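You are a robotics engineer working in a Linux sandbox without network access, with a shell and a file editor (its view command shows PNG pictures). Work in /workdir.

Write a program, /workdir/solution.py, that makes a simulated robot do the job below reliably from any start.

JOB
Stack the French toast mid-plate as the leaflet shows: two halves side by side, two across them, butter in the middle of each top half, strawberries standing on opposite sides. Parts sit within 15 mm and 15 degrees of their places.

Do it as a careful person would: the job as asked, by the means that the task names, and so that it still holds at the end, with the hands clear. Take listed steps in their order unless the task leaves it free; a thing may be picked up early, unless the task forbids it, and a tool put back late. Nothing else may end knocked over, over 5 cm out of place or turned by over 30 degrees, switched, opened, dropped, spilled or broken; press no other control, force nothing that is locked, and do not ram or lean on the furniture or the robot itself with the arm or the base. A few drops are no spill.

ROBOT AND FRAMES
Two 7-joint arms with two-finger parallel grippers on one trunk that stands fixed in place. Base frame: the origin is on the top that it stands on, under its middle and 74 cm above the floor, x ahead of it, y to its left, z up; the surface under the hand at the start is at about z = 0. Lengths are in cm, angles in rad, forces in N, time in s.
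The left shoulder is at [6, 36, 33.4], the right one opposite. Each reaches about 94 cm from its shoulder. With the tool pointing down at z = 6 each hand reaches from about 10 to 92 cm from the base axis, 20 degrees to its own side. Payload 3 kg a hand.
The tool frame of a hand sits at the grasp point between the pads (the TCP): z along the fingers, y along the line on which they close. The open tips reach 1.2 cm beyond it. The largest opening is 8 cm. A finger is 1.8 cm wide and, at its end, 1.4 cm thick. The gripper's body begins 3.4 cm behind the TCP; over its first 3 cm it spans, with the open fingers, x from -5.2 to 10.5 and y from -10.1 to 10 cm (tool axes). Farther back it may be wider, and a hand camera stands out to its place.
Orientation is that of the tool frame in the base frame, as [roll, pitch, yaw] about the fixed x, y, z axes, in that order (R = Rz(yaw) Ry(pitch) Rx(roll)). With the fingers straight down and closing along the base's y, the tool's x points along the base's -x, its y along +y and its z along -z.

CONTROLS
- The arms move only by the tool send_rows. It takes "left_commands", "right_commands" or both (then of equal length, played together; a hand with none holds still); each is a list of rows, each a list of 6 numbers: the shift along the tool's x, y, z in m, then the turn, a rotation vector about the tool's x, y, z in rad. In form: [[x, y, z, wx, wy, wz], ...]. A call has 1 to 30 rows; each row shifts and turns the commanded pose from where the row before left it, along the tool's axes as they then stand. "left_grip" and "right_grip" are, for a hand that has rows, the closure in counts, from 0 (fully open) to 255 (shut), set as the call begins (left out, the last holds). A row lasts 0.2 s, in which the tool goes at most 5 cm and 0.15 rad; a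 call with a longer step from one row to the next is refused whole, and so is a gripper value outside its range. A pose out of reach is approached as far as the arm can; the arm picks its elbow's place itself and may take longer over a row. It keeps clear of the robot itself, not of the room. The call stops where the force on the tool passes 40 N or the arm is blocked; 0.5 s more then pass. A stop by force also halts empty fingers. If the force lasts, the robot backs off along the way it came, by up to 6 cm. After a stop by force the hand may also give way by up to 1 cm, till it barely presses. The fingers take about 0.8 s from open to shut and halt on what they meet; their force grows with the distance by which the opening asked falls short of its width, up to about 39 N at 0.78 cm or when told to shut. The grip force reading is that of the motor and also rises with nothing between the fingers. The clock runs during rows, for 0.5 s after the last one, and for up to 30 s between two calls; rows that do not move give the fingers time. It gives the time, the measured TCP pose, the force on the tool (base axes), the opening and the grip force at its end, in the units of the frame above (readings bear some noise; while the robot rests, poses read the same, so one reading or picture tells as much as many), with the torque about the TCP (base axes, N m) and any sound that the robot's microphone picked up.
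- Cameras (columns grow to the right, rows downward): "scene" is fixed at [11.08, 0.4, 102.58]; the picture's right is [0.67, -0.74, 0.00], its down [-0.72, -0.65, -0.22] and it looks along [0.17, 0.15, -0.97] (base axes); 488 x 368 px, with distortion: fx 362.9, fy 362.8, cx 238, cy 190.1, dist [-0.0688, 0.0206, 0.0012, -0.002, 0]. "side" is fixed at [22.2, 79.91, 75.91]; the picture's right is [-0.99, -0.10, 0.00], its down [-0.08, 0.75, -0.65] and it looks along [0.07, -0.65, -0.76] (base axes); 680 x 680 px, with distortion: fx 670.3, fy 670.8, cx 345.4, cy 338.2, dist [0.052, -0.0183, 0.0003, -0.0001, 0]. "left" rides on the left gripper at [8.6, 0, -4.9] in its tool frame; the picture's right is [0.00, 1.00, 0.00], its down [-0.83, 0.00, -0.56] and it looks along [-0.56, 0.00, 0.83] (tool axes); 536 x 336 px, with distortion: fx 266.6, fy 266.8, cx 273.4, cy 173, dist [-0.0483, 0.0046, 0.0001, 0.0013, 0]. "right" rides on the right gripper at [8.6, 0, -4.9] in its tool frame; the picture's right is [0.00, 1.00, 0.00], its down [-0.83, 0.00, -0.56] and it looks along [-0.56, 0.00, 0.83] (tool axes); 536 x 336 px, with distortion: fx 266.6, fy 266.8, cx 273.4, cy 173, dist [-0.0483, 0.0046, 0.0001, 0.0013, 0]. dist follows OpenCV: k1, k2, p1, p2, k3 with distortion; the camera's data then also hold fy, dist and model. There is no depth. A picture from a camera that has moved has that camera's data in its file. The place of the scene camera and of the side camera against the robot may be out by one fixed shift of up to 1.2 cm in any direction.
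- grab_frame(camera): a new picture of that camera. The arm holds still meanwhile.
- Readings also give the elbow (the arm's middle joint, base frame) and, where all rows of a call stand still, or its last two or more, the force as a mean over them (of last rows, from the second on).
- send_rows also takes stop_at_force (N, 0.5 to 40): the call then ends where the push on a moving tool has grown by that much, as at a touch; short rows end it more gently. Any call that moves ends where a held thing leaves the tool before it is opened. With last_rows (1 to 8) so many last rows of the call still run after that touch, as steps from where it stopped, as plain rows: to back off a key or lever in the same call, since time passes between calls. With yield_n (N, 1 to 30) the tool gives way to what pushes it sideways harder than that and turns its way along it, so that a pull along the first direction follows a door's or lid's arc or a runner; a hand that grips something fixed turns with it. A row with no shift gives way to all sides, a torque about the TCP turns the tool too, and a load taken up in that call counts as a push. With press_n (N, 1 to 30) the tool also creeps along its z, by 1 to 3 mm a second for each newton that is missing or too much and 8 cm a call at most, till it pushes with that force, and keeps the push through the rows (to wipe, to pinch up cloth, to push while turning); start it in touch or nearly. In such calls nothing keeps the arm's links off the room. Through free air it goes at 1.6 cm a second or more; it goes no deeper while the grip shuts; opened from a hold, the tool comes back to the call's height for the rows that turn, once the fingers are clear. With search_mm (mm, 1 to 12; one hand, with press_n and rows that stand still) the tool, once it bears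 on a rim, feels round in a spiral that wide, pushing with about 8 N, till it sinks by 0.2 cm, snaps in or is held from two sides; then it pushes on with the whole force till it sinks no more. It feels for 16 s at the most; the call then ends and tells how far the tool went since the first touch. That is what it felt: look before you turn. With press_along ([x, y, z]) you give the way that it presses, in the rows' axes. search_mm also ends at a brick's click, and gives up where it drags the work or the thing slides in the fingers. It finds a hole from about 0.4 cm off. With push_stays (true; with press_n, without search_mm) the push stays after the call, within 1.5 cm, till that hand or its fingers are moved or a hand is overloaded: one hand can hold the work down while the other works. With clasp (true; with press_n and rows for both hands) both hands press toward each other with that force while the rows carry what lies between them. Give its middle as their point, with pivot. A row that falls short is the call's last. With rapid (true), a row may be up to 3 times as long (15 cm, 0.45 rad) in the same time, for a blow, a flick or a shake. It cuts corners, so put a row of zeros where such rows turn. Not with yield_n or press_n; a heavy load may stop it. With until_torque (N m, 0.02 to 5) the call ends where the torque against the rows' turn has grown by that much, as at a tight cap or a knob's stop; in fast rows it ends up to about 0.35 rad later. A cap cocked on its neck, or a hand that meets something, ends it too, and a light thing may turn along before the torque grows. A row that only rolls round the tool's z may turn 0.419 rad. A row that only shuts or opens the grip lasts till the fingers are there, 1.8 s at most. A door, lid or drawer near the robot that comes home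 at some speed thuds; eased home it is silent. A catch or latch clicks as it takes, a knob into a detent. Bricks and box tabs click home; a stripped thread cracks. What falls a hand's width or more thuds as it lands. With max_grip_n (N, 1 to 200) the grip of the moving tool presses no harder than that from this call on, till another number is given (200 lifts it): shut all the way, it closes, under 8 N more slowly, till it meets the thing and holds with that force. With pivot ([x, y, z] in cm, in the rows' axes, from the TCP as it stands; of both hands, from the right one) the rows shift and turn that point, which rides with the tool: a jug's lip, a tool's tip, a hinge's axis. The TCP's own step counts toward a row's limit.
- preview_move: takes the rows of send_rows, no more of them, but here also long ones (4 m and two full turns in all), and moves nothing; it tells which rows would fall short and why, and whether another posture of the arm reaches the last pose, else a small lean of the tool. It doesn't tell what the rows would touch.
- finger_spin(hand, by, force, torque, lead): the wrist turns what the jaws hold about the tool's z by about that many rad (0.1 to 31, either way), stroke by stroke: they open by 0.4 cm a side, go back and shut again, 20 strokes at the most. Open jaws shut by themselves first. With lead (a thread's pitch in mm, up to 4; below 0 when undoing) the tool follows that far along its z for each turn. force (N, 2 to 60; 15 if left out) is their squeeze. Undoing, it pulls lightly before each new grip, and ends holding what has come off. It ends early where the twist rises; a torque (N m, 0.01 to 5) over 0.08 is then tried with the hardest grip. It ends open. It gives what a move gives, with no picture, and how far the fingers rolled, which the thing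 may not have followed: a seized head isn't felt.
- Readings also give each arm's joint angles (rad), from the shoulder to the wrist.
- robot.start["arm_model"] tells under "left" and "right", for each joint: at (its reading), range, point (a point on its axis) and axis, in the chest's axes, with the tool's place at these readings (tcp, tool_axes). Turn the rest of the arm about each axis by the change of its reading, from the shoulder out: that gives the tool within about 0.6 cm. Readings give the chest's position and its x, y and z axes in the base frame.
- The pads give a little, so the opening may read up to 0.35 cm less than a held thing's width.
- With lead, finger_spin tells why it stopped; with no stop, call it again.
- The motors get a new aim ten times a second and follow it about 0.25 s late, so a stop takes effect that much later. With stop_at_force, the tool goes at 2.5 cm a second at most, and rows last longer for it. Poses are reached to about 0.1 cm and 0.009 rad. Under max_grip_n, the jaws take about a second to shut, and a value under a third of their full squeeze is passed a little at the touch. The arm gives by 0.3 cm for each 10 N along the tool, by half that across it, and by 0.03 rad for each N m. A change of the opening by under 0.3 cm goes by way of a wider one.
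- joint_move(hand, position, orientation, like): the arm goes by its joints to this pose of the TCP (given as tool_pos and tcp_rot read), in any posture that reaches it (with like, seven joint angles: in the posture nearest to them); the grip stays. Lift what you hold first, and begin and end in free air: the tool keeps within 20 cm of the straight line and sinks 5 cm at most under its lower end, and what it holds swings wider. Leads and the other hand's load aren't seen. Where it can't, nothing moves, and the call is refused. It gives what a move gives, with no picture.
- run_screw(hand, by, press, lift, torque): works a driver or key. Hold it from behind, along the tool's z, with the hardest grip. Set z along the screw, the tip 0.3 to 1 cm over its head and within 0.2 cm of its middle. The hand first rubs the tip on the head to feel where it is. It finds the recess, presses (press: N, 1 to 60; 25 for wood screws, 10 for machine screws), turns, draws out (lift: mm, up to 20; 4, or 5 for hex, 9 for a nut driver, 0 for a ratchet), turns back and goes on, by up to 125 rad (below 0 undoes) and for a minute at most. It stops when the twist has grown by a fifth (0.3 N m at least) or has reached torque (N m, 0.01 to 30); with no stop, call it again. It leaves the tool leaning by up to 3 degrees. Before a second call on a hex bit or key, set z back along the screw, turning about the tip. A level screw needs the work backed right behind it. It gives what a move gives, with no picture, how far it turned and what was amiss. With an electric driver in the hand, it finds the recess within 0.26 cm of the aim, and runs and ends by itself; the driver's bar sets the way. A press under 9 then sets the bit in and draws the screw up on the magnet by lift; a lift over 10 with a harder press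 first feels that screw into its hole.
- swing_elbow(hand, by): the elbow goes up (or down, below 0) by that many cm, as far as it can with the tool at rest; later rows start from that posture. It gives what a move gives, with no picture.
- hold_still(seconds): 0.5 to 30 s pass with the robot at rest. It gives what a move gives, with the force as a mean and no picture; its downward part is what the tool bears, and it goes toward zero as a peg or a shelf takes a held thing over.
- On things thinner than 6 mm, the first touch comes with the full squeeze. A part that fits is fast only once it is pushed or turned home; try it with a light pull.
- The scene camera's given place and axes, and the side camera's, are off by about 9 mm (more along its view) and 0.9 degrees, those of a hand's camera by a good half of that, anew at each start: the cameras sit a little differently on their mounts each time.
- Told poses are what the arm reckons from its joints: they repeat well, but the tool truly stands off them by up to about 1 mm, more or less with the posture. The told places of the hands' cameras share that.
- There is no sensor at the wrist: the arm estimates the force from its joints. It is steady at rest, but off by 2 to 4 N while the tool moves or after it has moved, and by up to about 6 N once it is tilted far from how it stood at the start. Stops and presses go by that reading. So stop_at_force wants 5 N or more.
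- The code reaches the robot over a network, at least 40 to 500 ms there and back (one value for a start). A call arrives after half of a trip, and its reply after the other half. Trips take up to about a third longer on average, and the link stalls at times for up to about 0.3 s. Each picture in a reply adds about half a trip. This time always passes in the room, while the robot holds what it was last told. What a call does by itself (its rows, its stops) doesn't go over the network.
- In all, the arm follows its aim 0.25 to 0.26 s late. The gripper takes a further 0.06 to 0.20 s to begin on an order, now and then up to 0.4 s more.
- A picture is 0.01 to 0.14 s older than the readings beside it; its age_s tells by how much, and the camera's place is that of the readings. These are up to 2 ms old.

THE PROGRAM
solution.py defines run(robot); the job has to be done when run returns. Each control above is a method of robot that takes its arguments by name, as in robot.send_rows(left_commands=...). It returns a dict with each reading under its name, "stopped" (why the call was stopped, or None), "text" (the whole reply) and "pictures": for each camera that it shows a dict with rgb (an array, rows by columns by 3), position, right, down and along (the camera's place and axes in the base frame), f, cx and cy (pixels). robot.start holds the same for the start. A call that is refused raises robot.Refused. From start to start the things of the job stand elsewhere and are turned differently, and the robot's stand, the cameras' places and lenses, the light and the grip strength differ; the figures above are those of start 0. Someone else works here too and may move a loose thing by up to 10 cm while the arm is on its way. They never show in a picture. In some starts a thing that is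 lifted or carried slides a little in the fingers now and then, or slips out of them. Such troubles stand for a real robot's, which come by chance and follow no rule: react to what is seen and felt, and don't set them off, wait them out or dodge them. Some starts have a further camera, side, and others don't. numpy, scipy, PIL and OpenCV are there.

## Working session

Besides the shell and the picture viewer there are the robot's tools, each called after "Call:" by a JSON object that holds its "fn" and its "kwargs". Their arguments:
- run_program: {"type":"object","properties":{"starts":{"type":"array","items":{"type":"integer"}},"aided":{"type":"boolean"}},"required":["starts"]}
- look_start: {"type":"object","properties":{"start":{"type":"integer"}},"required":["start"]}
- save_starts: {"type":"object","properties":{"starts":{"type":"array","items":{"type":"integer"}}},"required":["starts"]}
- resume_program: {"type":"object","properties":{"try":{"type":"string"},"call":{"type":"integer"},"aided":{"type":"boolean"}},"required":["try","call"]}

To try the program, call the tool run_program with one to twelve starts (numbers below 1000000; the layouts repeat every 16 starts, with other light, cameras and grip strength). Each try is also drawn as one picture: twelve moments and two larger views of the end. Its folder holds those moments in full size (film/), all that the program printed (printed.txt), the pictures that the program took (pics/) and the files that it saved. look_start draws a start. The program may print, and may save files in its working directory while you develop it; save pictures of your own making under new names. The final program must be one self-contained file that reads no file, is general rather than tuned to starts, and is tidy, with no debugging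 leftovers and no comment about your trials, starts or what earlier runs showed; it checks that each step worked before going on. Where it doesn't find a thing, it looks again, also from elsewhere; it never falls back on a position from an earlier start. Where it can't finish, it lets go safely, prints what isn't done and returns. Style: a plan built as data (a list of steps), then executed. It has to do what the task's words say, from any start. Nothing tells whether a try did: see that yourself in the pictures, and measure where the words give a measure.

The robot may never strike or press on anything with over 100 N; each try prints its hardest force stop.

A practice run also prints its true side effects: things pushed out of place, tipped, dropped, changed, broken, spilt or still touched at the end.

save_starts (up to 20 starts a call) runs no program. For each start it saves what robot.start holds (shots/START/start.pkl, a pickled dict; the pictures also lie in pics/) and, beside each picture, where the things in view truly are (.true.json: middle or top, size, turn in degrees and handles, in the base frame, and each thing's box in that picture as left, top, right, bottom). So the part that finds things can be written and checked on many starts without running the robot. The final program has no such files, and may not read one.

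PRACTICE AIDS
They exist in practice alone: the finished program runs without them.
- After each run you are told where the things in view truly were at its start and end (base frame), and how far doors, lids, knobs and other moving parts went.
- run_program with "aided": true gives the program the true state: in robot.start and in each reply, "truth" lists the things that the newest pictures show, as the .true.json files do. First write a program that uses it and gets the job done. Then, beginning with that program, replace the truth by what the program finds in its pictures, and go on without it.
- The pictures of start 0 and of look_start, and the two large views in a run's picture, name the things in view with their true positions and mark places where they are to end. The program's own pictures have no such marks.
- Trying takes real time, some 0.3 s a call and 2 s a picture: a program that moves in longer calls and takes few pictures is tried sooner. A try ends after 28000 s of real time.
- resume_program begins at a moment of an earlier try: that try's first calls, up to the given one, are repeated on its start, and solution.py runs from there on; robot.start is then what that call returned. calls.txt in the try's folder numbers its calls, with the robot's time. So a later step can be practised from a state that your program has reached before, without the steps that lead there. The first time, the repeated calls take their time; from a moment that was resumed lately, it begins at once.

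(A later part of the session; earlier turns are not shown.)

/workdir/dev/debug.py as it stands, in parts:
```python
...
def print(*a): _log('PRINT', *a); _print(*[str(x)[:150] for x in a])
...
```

View /workdir/runs/028_start900053/film.png

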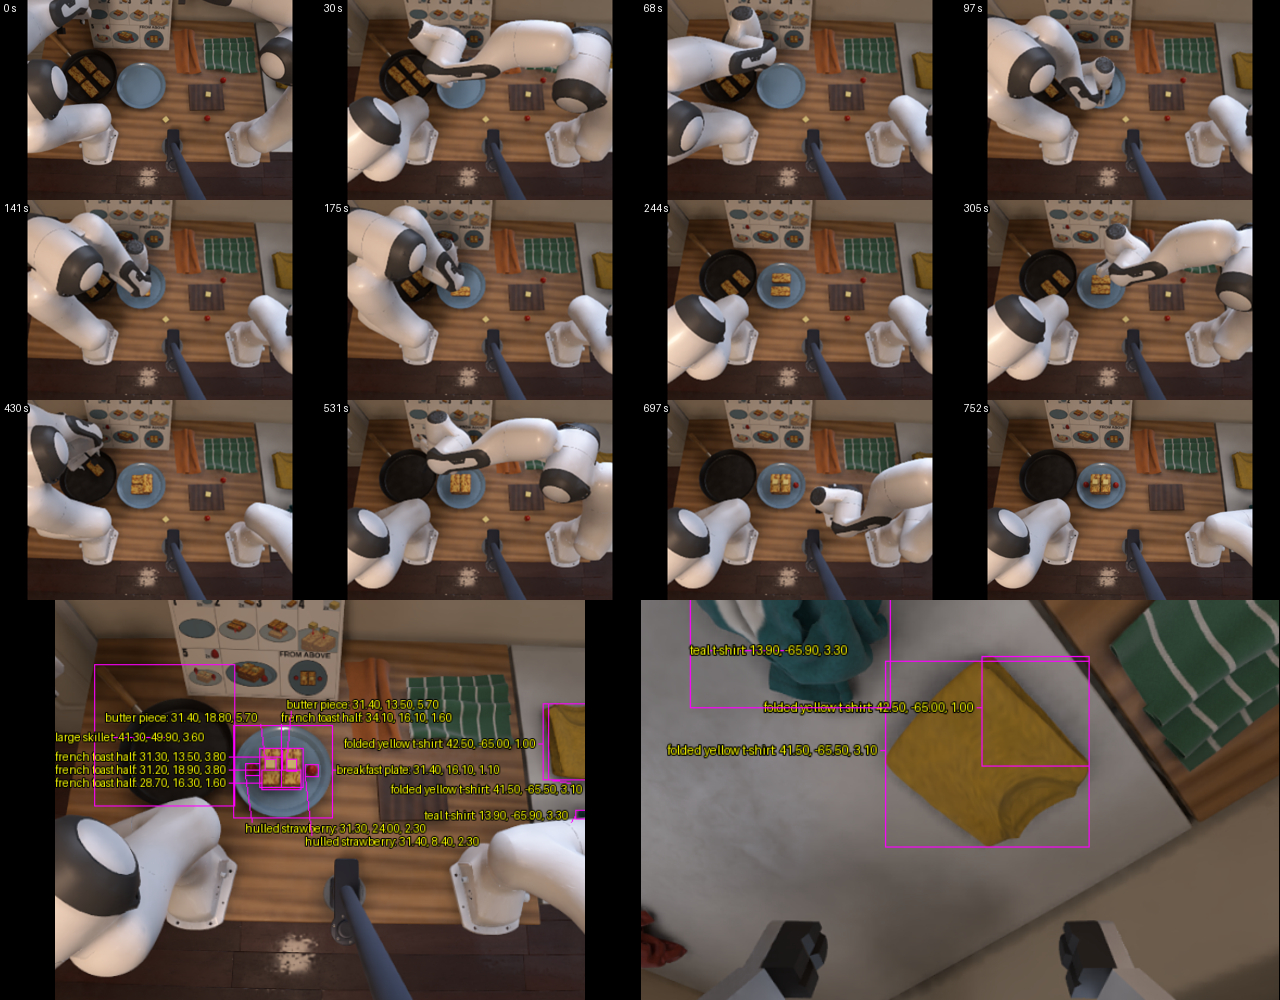

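View /workdir/start0/pics/000_side.png

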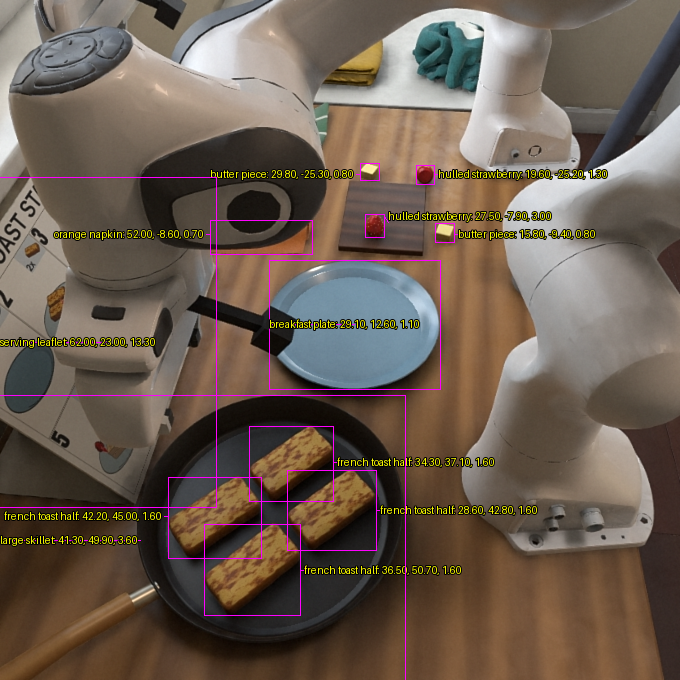

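Call:
{"fn": "run_program", "kwargs": {"starts": [910003,910020,910038,910057,910076,910094,333321,444444]}}

```text
start 910003: the program ran to its end; ended at 864 s after 525 calls; force stops 0; side effects: none; picture: runs/029_start910003/film.png
truly, at the start (base frame, cm): breakfast plate middle [30.0, 11.2, 1.1], turned -92.0 degrees; french toast half middle [36.5, 50.7, 1.6], turned -133.0 degrees; french toast half middle [34.3, 37.1, 1.6], turned -134.0 degrees; butter piece middle [13.1, -1.9, 0.8], turned -33.0 degrees; hulled strawberry middle [15.2, -15.2, 1.8], turned 122.0 degrees; french toast half middle [28.6, 42.8, 1.6], turned -136.0 degrees; french toast half middle [42.2, 45.0, 1.6], turned -137.0 degrees; butter piece middle [18.5, -8.7, 1.7], turned -131.0 degrees; hulled strawberry middle [24.1, -25.4, 1.3], turned -147.0 degrees; orange napkin middle [52.0, -8.6, 0.7], its own corners [[38.8, -12.5, 0.1], [64.5, -13.5, 0.1], [65.1, -0.2, 0.1], [38.9, -2.7, 0.1]], 46% lying open; serving leaflet middle [62.3, 24.5, 13.3], turned -89.0 degrees; large skillet middle [41.3, 49.9, 3.6], turned -135.0 degrees; striped towel middle [50.9, -32.3, 0.5], its own corners [[43.3, -18.0, 0.1], [42.4, -46.3, 0.1], [62.6, -46.4, 0.1], [60.4, -17.9, 0.1]], 48% lying open; garnish board middle [26.2, -13.0, 0.6], turned 0.0 degrees
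truly, at the end (base frame, cm): breakfast plate middle [30.0, 11.2, 1.1], turned -92.0 degrees; french toast half middle [32.5, 11.2, 1.6], turned -90.0 degrees; french toast half middle [30.0, 8.4, 3.8], turned 180.0 degrees; butter piece middle [29.8, 8.6, 5.7], turned 0.0 degrees; hulled strawberry middle [29.9, 3.5, 2.3], turned -2.0 degrees; french toast half middle [30.0, 14.0, 3.8], turned -180.0 degrees; french toast half middle [27.1, 11.3, 1.6], turned -90.0 degrees; butter piece middle [29.8, 14.0, 5.7], turned 180.0 degrees; hulled strawberry middle [29.9, 19.0, 2.3], turned 70.0 degrees; folded yellow t-shirt middle [41.5, -65.5, 3.1], turned -89.0 degrees; folded yellow t-shirt middle [42.5, -65.0, 1.0], turned -91.0 degrees; teal t-shirt middle [13.9, -65.9, 3.3], its own corners (two of the hem, then the upper outer ends) [[18.4, -65.3, 0.3], [14.3, -64.6, 0.1], [9.2, -58.7, 0.1], [15.8, -76.1, 0.1]], the middle of its top edge [8.5, -67.3, 0.7], 21% lying open; large skillet middle [41.3, 49.9, 3.6], turned -135.0 degrees
Setback in the step 'set down the right top half': stopped in row 8 (left hand): the held thing left the tool; the commanded pose is now the measured one
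Setback in the step 'lay butter on the left top half': stopped in row 3 (right hand): the held thing left the tool; the commanded pose is now the measured one
Setback in the step 'lay butter on the left top half': the butter does not seem to be where it was
The French toast is stacked.

start 910020: the program ran to its end; ended at 926 s after 501 calls; force stops 0; side effects: none; picture: runs/029_start910020/film.png
truly, at the start (base frame, cm): breakfast plate middle [27.1, 5.5, 1.1], turned -98.0 degrees; french toast half middle [36.5, 40.7, 1.6], turned -133.0 degrees; french toast half middle [34.3, 27.1, 1.6], turned -134.0 degrees; butter piece middle [35.1, -25.0, 0.8], turned -135.0 degrees; hulled strawberry middle [13.6, -21.7, 1.8], turned 14.0 degrees; french toast half middle [28.6, 32.8, 1.6], turned -136.0 degrees; french toast half middle [42.2, 35.0, 1.6], turned -137.0 degrees; butter piece middle [29.5, -12.2, 0.8], turned -177.0 degrees; hulled strawberry middle [16.1, -18.6, 1.3], turned 87.0 degrees; large skillet middle [41.3, 39.9, 3.6], turned -135.0 degrees; orange napkin middle [52.0, -18.6, 0.7], its own corners [[38.8, -22.5, 0.1], [64.5, -23.5, 0.1], [65.1, -10.2, 0.1], [38.9, -12.7, 0.1]], 46% lying open; serving leaflet middle [62.4, 14.2, 13.3], turned -93.0 degrees; striped towel middle [50.9, -42.3, 0.5], its own corners [[43.3, -28.0, 0.1], [42.4, -56.3, 0.1], [62.6, -56.4, 0.1], [60.4, -27.9, 0.1]], 48% lying open
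truly, at the end (base frame, cm): breakfast plate middle [27.1, 5.5, 1.1], turned -98.0 degrees; french toast half middle [27.2, 2.6, 3.8], turned 180.0 degrees; french toast half middle [29.8, 5.5, 1.6], turned -90.0 degrees; butter piece middle [27.1, 8.1, 5.7], turned 180.0 degrees; hulled strawberry middle [27.1, -2.3, 2.3], turned -104.0 degrees; french toast half middle [27.2, 7.9, 3.8], turned -180.0 degrees; french toast half middle [24.3, 5.5, 1.6], turned -90.0 degrees; butter piece middle [27.2, 2.6, 5.7], turned 180.0 degrees; hulled strawberry middle [27.2, 13.2, 2.3], turned -9.0 degrees; folded yellow t-shirt middle [41.5, -75.5, 3.1], turned -89.0 degrees; folded yellow t-shirt middle [42.5, -75.0, 1.0], turned -91.0 degrees; teal t-shirt middle [13.9, -75.9, 3.3], its own corners (two of the hem, then the upper outer ends) [[18.4, -75.3, 0.3], [14.3, -74.6, 0.1], [9.2, -68.7, 0.1], [15.8, -86.1, 0.1]], the middle of its top edge [8.5, -77.3, 0.7], 21% lying open; large skillet middle [41.3, 39.9, 3.6], turned -135.0 degrees; striped towel middle [50.9, -42.3, 0.5], its own corners [[43.3, -28.0, 0.1], [42.4, -56.3, 0.1], [62.6, -56.4, 0.1], [60.4, -27.9, 0.1]], 48% lying open
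Setback in the step 'set down the near bottom half': stopped in row 8 (left hand): the held thing left the tool; the commanded pose is now the measured one
Setback in the step 'stand a strawberry on the left': stopped in row 8 (left hand): the held thing left the tool; the commanded pose is now the measured one
Setback in the step 'stand a strawberry on the left': stopped in row 15 (right hand): the held thing left the tool; the commanded pose is now the measured one
The French toast is stacked.

start 910038: the program ran to its end; ended at 619 s after 409 calls; force stops 0; side effects: none; picture: runs/029_start910038/film.png
truly, at the start (base frame, cm): breakfast plate middle [32.0, -1.5, 1.1], turned -90.0 degrees; french toast half middle [36.5, 35.7, 1.6], turned -134.0 degrees; french toast half middle [34.3, 22.1, 1.6], turned -134.0 degrees; butter piece middle [32.2, -39.5, 1.3], turned -174.0 degrees; hulled strawberry middle [35.8, -20.0, 1.8], turned 100.0 degrees; french toast half middle [28.6, 27.8, 1.6], turned -136.0 degrees; french toast half middle [42.2, 30.0, 1.6], turned -137.0 degrees; butter piece middle [27.7, -17.3, 0.8], turned -88.0 degrees; hulled strawberry middle [34.8, -31.2, 1.8], turned -106.0 degrees; orange napkin middle [52.0, -23.6, 0.7], its own corners [[38.8, -27.6, 0.1], [64.5, -28.5, 0.1], [65.1, -15.2, 0.1], [38.9, -17.8, 0.1]], 46% lying open; serving leaflet middle [62.4, 7.5, 13.3], turned -90.0 degrees; large skillet middle [41.4, 34.9, 3.6], turned -135.0 degrees; striped towel middle [50.9, -47.3, 0.5], its own corners [[43.3, -33.0, 0.1], [42.4, -61.3, 0.1], [62.6, -61.4, 0.1], [60.4, -32.9, 0.1]], 48% lying open; garnish board middle [26.2, -28.0, 0.6], turned 0.0 degrees
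truly, at the end (base frame, cm): breakfast plate middle [32.0, -1.5, 1.1], turned -90.0 degrees; french toast half middle [32.3, 1.2, 3.8], turned -180.0 degrees; french toast half middle [29.3, -1.4, 1.6], turned -90.0 degrees; butter piece middle [32.0, 1.3, 5.7], turned 0.0 degrees; hulled strawberry middle [32.0, -9.2, 2.3], turned 15.0 degrees; french toast half middle [32.0, -4.2, 3.8], turned 180.0 degrees; french toast half middle [34.6, -1.3, 1.6], turned -90.0 degrees; butter piece middle [32.0, -4.1, 5.7], turned -90.0 degrees; hulled strawberry middle [31.9, 6.3, 2.3], turned -22.0 degrees; folded yellow t-shirt middle [41.5, -80.5, 3.1], turned -89.0 degrees; folded yellow t-shirt middle [42.5, -80.1, 1.0], turned -91.0 degrees; teal t-shirt middle [13.9, -80.9, 3.3], its own corners (two of the hem, then the upper outer ends) [[18.4, -80.3, 0.3], [14.3, -79.7, 0.1], [9.2, -73.7, 0.1], [15.8, -91.1, 0.1]], the middle of its top edge [8.5, -82.3, 0.7], 21% lying open; striped towel middle [50.9, -47.3, 0.5], its own corners [[43.3, -33.0, 0.1], [42.4, -61.3, 0.1], [62.6, -61.4, 0.1], [60.4, -32.9, 0.1]], 48% lying open; large skillet middle [41.4, 34.9, 3.6], turned -135.0 degrees
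The French toast is stacked.

start 910057: the program ran to its end; ended at 713 s after 404 calls; force stops 0; side effects: none; picture: runs/029_start910057/film.png
truly, at the start (base frame, cm): breakfast plate middle [32.2, 0.3, 1.1], turned -87.0 degrees; french toast half middle [36.5, 35.7, 1.6], turned -133.0 degrees; french toast half middle [34.3, 22.1, 1.6], turned -134.0 degrees; butter piece middle [16.6, -32.6, 1.3], turned -92.0 degrees; hulled strawberry middle [21.9, -27.6, 3.0], turned 75.0 degrees; french toast half middle [28.6, 27.8, 1.6], turned -136.0 degrees; french toast half middle [42.2, 30.0, 1.6], turned -137.0 degrees; butter piece middle [32.5, -26.0, 2.0], turned 85.0 degrees; hulled strawberry middle [13.5, -7.1, 1.8], turned 53.0 degrees; orange napkin middle [52.0, -23.6, 0.7], its own corners [[38.8, -27.5, 0.1], [64.5, -28.5, 0.1], [65.1, -15.2, 0.1], [38.9, -17.7, 0.1]], 46% lying open; serving leaflet middle [62.3, 8.2, 13.3], turned -92.0 degrees; large skillet middle [41.3, 34.9, 3.6], turned -135.0 degrees; striped towel middle [50.9, -47.3, 0.5], its own corners [[43.3, -33.0, 0.1], [42.4, -61.3, 0.1], [62.6, -61.4, 0.1], [60.4, -32.9, 0.1]], 48% lying open; garnish board middle [27.2, -27.3, 0.6], turned -11.0 degrees
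truly, at the end (base frame, cm): breakfast plate middle [32.2, 0.3, 1.1], turned -87.0 degrees; french toast half middle [32.2, -2.5, 3.8], turned -180.0 degrees; french toast half middle [29.5, 0.3, 1.6], turned -90.0 degrees; butter piece middle [32.3, 3.0, 5.7], turned 90.0 degrees; hulled strawberry middle [32.3, 8.0, 2.3], turned 134.0 degrees; french toast half middle [35.0, 0.4, 1.6], turned -90.0 degrees; french toast half middle [32.3, 3.0, 3.8], turned 180.0 degrees; butter piece middle [32.3, -2.4, 5.7], turned 91.0 degrees; hulled strawberry middle [32.2, -7.5, 2.3], turned 50.0 degrees; folded yellow t-shirt middle [41.5, -80.5, 3.1], turned -89.0 degrees; folded yellow t-shirt middle [42.5, -80.0, 1.0], turned -91.0 degrees; teal t-shirt middle [13.9, -80.9, 3.3], its own corners (two of the hem, then the upper outer ends) [[18.4, -80.3, 0.3], [14.3, -79.6, 0.1], [9.2, -73.7, 0.1], [15.8, -91.1, 0.1]], the middle of its top edge [8.5, -82.3, 0.7], 21% lying open; striped towel middle [50.9, -47.3, 0.5], its own corners [[43.3, -33.0, 0.1], [42.4, -61.3, 0.1], [62.6, -61.4, 0.1], [60.4, -32.9, 0.1]], 48% lying open; large skillet middle [41.3, 34.9, 3.6], turned -135.0 degrees
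The French toast is stacked.

start 910076: the program ran to its end; ended at 668 s after 439 calls; force stops 0; side effects: none; picture: runs/029_start910076/film.png
truly, at the start (base frame, cm): breakfast plate middle [31.8, -16.4, 1.1], turned -90.0 degrees; french toast half middle [36.5, 20.7, 1.6], turned -133.0 degrees; french toast half middle [34.3, 7.1, 1.6], turned -134.0 degrees; butter piece middle [17.4, -50.9, 0.8], turned -134.0 degrees; hulled strawberry middle [24.4, -30.8, 1.3], turned 180.0 degrees; french toast half middle [28.6, 12.8, 1.6], turned -136.0 degrees; french toast half middle [42.2, 15.0, 1.6], turned -137.0 degrees; butter piece middle [14.8, -26.8, 0.8], turned 2.0 degrees; hulled strawberry middle [32.1, -40.3, 3.0], turned 176.0 degrees; serving leaflet middle [62.0, -6.4, 13.3], turned -92.0 degrees; striped towel middle [51.0, -62.3, 0.5], its own corners [[43.3, -48.0, 0.1], [42.4, -76.3, 0.1], [62.6, -76.4, 0.1], [60.4, -47.9, 0.1]], 48% lying open; orange napkin middle [52.0, -38.6, 0.7], its own corners [[38.8, -42.5, 0.1], [64.5, -43.5, 0.1], [65.1, -30.2, 0.1], [38.9, -32.7, 0.1]], 46% lying open; garnish board middle [26.2, -43.0, 0.6], turned 0.0 degrees; large skillet middle [41.4, 19.9, 3.6], turned -135.0 degrees
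truly, at the end (base frame, cm): breakfast plate middle [31.8, -16.4, 1.1], turned -90.0 degrees; french toast half middle [31.9, -13.6, 3.8], turned 180.0 degrees; french toast half middle [29.2, -16.5, 1.6], turned -90.0 degrees; butter piece middle [31.8, -19.1, 5.7], turned -91.0 degrees; hulled strawberry middle [31.8, -8.6, 2.3], turned 5.0 degrees; french toast half middle [34.6, -16.5, 1.6], turned -90.0 degrees; french toast half middle [31.8, -19.1, 3.8], turned 180.0 degrees; butter piece middle [31.9, -13.8, 5.7], turned 0.0 degrees; hulled strawberry middle [31.8, -24.1, 2.3], turned 110.0 degrees; striped towel middle [51.0, -62.3, 0.5], its own corners [[43.3, -48.0, 0.1], [42.4, -76.3, 0.1], [62.6, -76.4, 0.1], [60.4, -47.9, 0.1]], 48% lying open; garnish board middle [26.2, -43.0, 0.6], turned 0.0 degrees
The French toast is stacked.

start 910094: the program ran to its end; ended at 597 s after 388 calls; force stops 0; side effects: none; picture: runs/029_start910094/film.png
truly, at the start (base frame, cm): breakfast plate middle [29.7, 16.3, 1.1], turned -93.0 degrees; french toast half middle [36.5, 50.7, 1.6], turned -134.0 degrees; french toast half middle [34.3, 37.1, 1.6], turned -134.0 degrees; butter piece middle [23.2, -22.0, 2.0], turned -53.0 degrees; hulled strawberry middle [27.7, -14.0, 3.0], turned 98.0 degrees; french toast half middle [28.6, 42.8, 1.6], turned -136.0 degrees; french toast half middle [42.2, 45.0, 1.6], turned -137.0 degrees; butter piece middle [35.5, -8.4, 0.8], turned 174.0 degrees; hulled strawberry middle [13.9, -16.9, 1.8], turned 124.0 degrees; large skillet middle [41.4, 49.9, 3.6], turned -135.0 degrees; serving leaflet middle [62.5, 28.1, 13.3], turned -92.0 degrees; orange napkin middle [52.0, -8.6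, 0.7], its own corners [[38.8, -12.6, 0.1], [64.5, -13.5, 0.1], [65.1, -0.2, 0.1], [38.9, -2.8, 0.1]], 46% lying open
truly, at the end (base frame, cm): breakfast plate middle [29.7, 16.3, 1.1], turned -93.0 degrees; french toast half middle [26.9, 16.3, 1.6], turned 90.0 degrees; french toast half middle [29.6, 13.7, 3.8], turned -180.0 degrees; butter piece middle [29.8, 19.0, 5.7], turned 0.0 degrees; hulled strawberry middle [29.6, 8.4, 2.3], turned -27.0 degrees; french toast half middle [29.7, 19.1, 3.8], turned -180.0 degrees; french toast half middle [32.4, 16.3, 1.6], turned -90.0 degrees; butter piece middle [29.8, 13.6, 5.7], turned -180.0 degrees; hulled strawberry middle [29.7, 24.0, 2.3], turned 109.0 degrees; folded yellow t-shirt middle [41.5, -65.5, 3.1], turned -89.0 degrees; folded yellow t-shirt middle [42.5, -65.1, 1.0], turned -91.0 degrees; teal t-shirt middle [13.9, -65.9, 3.3], its own corners (two of the hem, then the upper outer ends) [[18.4, -65.3, 0.3], [14.3, -64.7, 0.1], [9.2, -58.7, 0.1], [15.8, -76.1, 0.1]], the middle of its top edge [8.5, -67.3, 0.7], 21% lying open; large skillet middle [41.4, 49.9, 3.6], turned -135.0 degrees
The French toast is stacked.

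start 333321: the program ran to its end; ended at 622 s after 405 calls; force stops 0; side effects: none; picture: runs/029_start333321/film.png
truly, at the start (base frame, cm): breakfast plate middle [32.2, 0.3, 1.1], turned -87.0 degrees; french toast half middle [36.5, 35.7, 1.6], turned -134.0 degrees; french toast half middle [34.3, 22.1, 1.6], turned -134.0 degrees; butter piece middle [16.6, -32.7, 1.3], turned -92.0 degrees; hulled strawberry middle [21.9, -27.6, 3.0], turned 75.0 degrees; french toast half middle [28.6, 27.8, 1.6], turned -136.0 degrees; french toast half middle [42.2, 30.0, 1.6], turned -137.0 degrees; butter piece middle [32.5, -26.1, 2.0], turned 85.0 degrees; hulled strawberry middle [13.5, -7.1, 1.8], turned 53.0 degrees; large skillet middle [41.4, 34.9, 3.6], turned -135.0 degrees; serving leaflet middle [62.3, 8.2, 13.3], turned -92.0 degrees; orange napkin middle [52.0, -23.6, 0.7], its own corners [[38.8, -27.6, 0.1], [64.5, -28.5, 0.1], [65.1, -15.2, 0.1], [38.9, -17.8, 0.1]], 46% lying open; garnish board middle [27.1, -27.3, 0.6], turned -11.0 degrees; striped towel middle [50.9, -47.3, 0.5], its own corners [[43.3, -33.0, 0.1], [42.4, -61.3, 0.1], [62.6, -61.4, 0.1], [60.4, -32.9, 0.1]], 48% lying open
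truly, at the end (base frame, cm): breakfast plate middle [32.2, 0.3, 1.1], turned -87.0 degrees; french toast half middle [32.3, 3.0, 3.8], turned -180.0 degrees; french toast half middle [29.6, 0.3, 1.6], turned -90.0 degrees; butter piece middle [32.2, 2.9, 5.7], turned 90.0 degrees; hulled strawberry middle [32.2, 8.0, 2.3], turned 137.0 degrees; french toast half middle [32.3, -2.3, 3.8], turned -180.0 degrees; french toast half middle [34.9, 0.4, 1.6], turned -90.0 degrees; butter piece middle [32.3, -2.4, 5.7], turned 90.0 degrees; hulled strawberry middle [32.2, -7.4, 2.3], turned 36.0 degrees; folded yellow t-shirt middle [41.5, -80.5, 3.1], turned -89.0 degrees; folded yellow t-shirt middle [42.5, -80.1, 1.0], turned -91.0 degrees; teal t-shirt middle [13.9, -80.9, 3.3], its own corners (two of the hem, then the upper outer ends) [[18.4, -80.3, 0.3], [14.3, -79.7, 0.1], [9.2, -73.7, 0.1], [15.8, -91.1, 0.1]], the middle of its top edge [8.5, -82.3, 0.7], 21% lying open; striped towel middle [50.9, -47.3, 0.5], its own corners [[43.3, -33.0, 0.1], [42.4, -61.3, 0.1], [62.6, -61.4, 0.1], [60.4, -32.9, 0.1]], 48% lying open; large skillet middle [41.4, 34.9, 3.6], turned -135.0 degrees
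The French toast is stacked.

start 444444: the program ran to its end; ended at 877 s after 448 calls; force stops 0; side effects: none; picture: runs/029_start444444/film.png
truly, at the start (base frame, cm): breakfast plate middle [31.8, -16.4, 1.1], turned -90.0 degrees; french toast half middle [36.5, 20.7, 1.6], turned -133.0 degrees; french toast half middle [34.3, 7.1, 1.6], turned -134.0 degrees; butter piece middle [17.4, -50.9, 0.8], turned -134.0 degrees; hulled strawberry middle [24.4, -30.8, 1.3], turned 180.0 degrees; french toast half middle [28.6, 12.8, 1.6], turned -136.0 degrees; french toast half middle [42.2, 15.0, 1.6], turned -137.0 degrees; butter piece middle [14.8, -26.8, 0.8], turned 2.0 degrees; hulled strawberry middle [32.1, -40.3, 3.0], turned 176.0 degrees; orange napkin middle [52.0, -38.6, 0.7], its own corners [[38.8, -42.5, 0.1], [64.5, -43.5, 0.1], [65.1, -30.2, 0.1], [38.9, -32.7, 0.1]], 46% lying open; serving leaflet middle [62.0, -6.4, 13.3], turned -92.0 degrees; striped towel middle [51.0, -62.3, 0.5], its own corners [[43.3, -48.0, 0.1], [42.4, -76.3, 0.1], [62.6, -76.4, 0.1], [60.4, -47.9, 0.1]], 48% lying open; garnish board middle [26.2, -43.0, 0.6], turned 0.0 degrees; large skillet middle [41.4, 19.9, 3.6], turned -135.0 degrees
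truly, at the end (base frame, cm): breakfast plate middle [31.8, -16.4, 1.1], turned -90.0 degrees; french toast half middle [31.9, -13.8, 3.8], turned 180.0 degrees; french toast half middle [29.1, -16.4, 1.6], turned -90.0 degrees; butter piece middle [31.9, -19.2, 5.7], turned -180.0 degrees; hulled strawberry middle [31.9, -8.9, 2.3], turned -66.0 degrees; french toast half middle [34.6, -16.4, 1.6], turned -90.0 degrees; french toast half middle [31.8, -19.3, 3.8], turned -180.0 degrees; butter piece middle [31.8, -13.6, 5.7], turned 0.0 degrees; hulled strawberry middle [32.0, -24.2, 2.3], turned 119.0 degrees; striped towel middle [50.9, -62.3, 0.5], its own corners [[43.3, -48.0, 0.1], [42.4, -76.3, 0.1], [62.6, -76.4, 0.1], [60.4, -47.9, 0.1]], 48% lying open; garnish board middle [26.2, -43.0, 0.6], turned 0.0 degrees
The French toast is stacked.
```

```bash
cd /workdir; cmp solution.py runs/029_start444444/solution.py && cmp solution.py runs/028_start900000/solution.py && echo "same file as tried"
python3 - <<'E'
import numpy as np
R={910003:((30.0,11.2),[(32.5,11.2,1.6,-90),(30.0,8.4,3.8,180),(29.8,8.6,5.7,0),(29.9,3.5,2.3,0),(30.0,14.0,3.8,180),(27.1,11.3,1.6,-90),(29.8,14.0,5.7,180),(29.9,19.0,2.3,0)]),
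910020:((27.1,5.5),[(27.2,2.6,3.8,180),(29.8,5.5,1.6,-90),(27.1,8.1,5.7,180),(27.1,-2.3,2.3,0),(27.2,7.9,3.8,180),(24.3,5.5,1.6,-90),(27.2,2.6,5.7,180),(27.2,13.2,2.3,0)]),
910038:((32.0,-1.5),[(32.3,1.2,3.8,180),(29.3,-1.4,1.6,-90),(32.0,1.3,5.7,0),(32.0,-9.2,2.3,0),(32.0,-4.2,3.8,180),(34.6,-1.3,1.6,-90),(32.0,-4.1,5.7,-90),(31.9,6.3,2.3,0)]),
910057:((32.2,0.3),[(32.2,-2.5,3.8,180),(29.5,0.3,1.6,-90),(32.3,3.0,5.7,90),(32.3,8.0,2.3,0),(35.0,0.4,1.6,-90),(32.3,3.0,3.8,180),(32.3,-2.4,5.7,91),(32.2,-7.5,2.3,0)]),
910076:((31.8,-16.4),[(31.9,-13.6,3.8,180),(29.2,-16.5,1.6,-90),(31.8,-19.1,5.7,-91),(31.8,-8.6,2.3,0),(34.6,-16.5,1.6,-90),(31.8,-19.1,3.8,180),(31.9,-13.8,5.7,0),(31.8,-24.1,2.3,0)]),
910094:((29.7,16.3),[(26.9,16.3,1.6,90),(29.6,13.7,3.8,180),(29.8,19.0,5.7,0),(29.6,8.4,2.3,0),(29.7,19.1,3.8,180),(32.4,16.3,1.6,-90),(29.8,13.6,5.7,180),(29.7,24.0,2.3,0)]),
333321:((32.2,0.3),[(32.3,3.0,3.8,180),(29.6,0.3,1.6,-90),(32.2,2.9,5.7,90),(32.2,8.0,2.3,0),(32.3,-2.3,3.8,180),(34.9,0.4,1.6,-90),(32.3,-2.4,5.7,90),(32.2,-7.4,2.3,0)]),
444444:((31.8,-16.4),[(31.9,-13.8,3.8,180),(29.1,-16.4,1.6,-90),(31.9,-19.2,5.7,180),(31.9,-8.9,2.3,0),(34.6,-16.4,1.6,-90),(31.8,-19.3,3.8,180),(31.8,-13.6,5.7,0),(32.0,-24.2,2.3,0)])}
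P=np.array([(-2.7,0,1.6),(2.7,0,1.6),(0,-2.7,3.8),(0,2.7,3.8),(0,-2.7,5.7),(0,2.7,5.7),(0,-7.8,2.3),(0,7.8,2.3)])
for s,(c,ps) in R.items():
    a=np.array(ps); d=np.linalg.norm(a[:,None,:3]-[*c,0]-P,axis=2)
    print(s,'all places filled',len(set(d.argmin(1)))==8,'worst mm',round(10*d.min(1).max(),1),'worst deg',np.abs((a[:,3]+45)%90-45).max())
E
echo "slips printed:"; grep -c "left the tool" runs/02[89]_*/printed.txt | grep -v ':0'; echo "slip stops in the call lists:"; grep -c "left the tool" runs/02[89]_*/calls.txt | grep -v ':0'; echo "second looks:"; cat runs/02[89]_*/printed.txt | grep -c "does not seem"; grep -L "is stacked" runs/02[89]_*/printed.txt; grep -n -i -E 'truth|pickle|open\(|debug' solution.py
```

```text
same file as tried
910003 all places filled True worst mm 2.2 worst deg 0.0
910020 all places filled True worst mm 3.2 worst deg 0.0
910038 all places filled True worst mm 3.0 worst deg 0.0
910057 all places filled True worst mm 1.4 worst deg 1.0
910076 all places filled True worst mm 1.4 worst deg 1.0
910094 all places filled True worst mm 1.4 worst deg 0.0
333321 all places filled True worst mm 1.4 worst deg 0.0
444444 all places filled True worst mm 3.2 worst deg 0.0
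slips printed:
runs/028_start900000/printed.txt:1
runs/028_start900034/printed.txt:1
runs/028_start900053/printed.txt:2
runs/029_start910003/printed.txt:2
runs/029_start910020/printed.txt:3
slip stops in the call lists:
second looks:
8
```

View /workdir/runs/029_start910020/film.png

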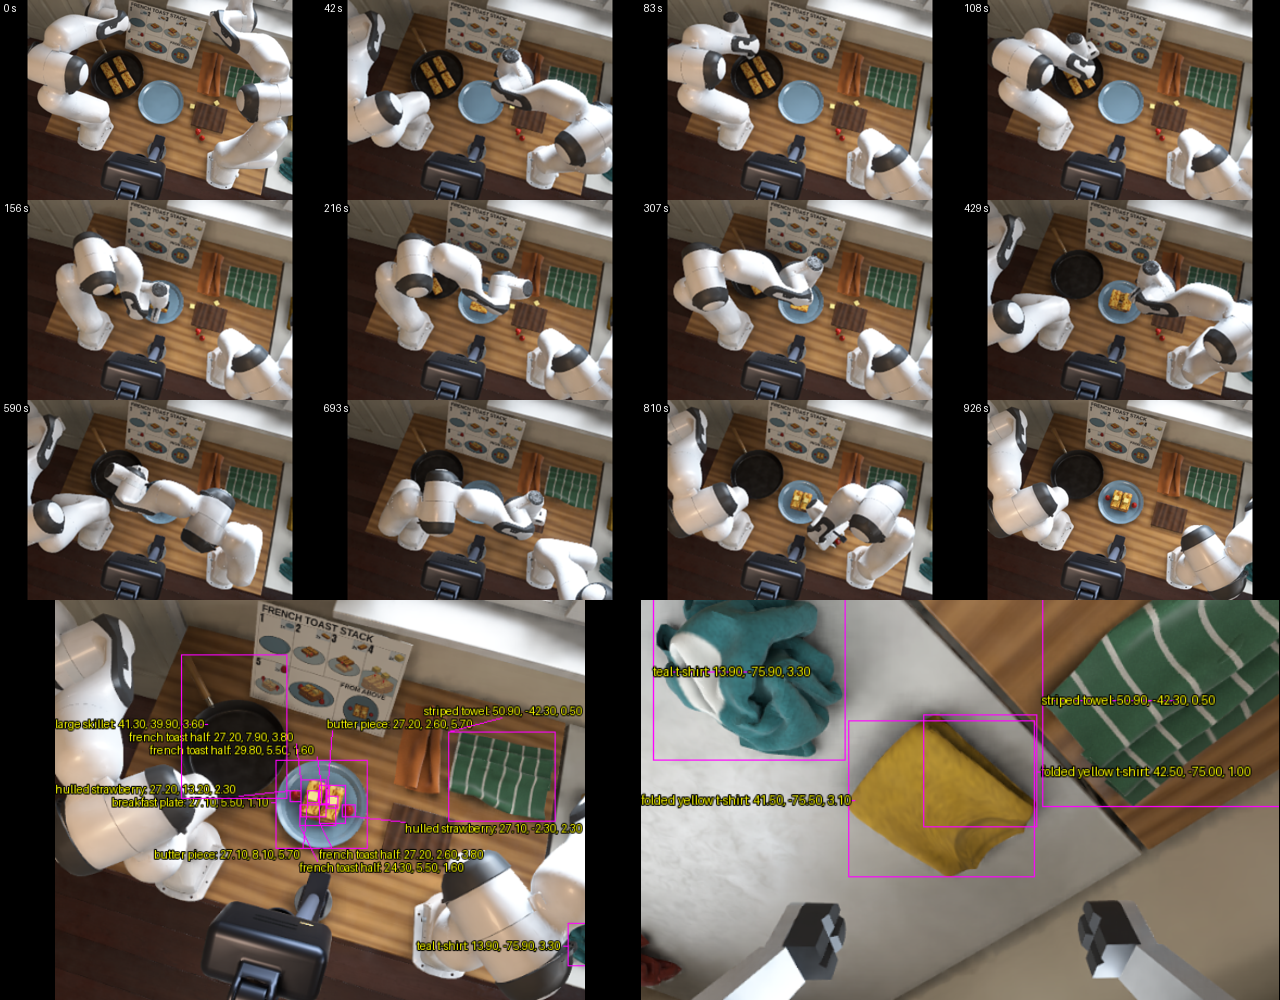

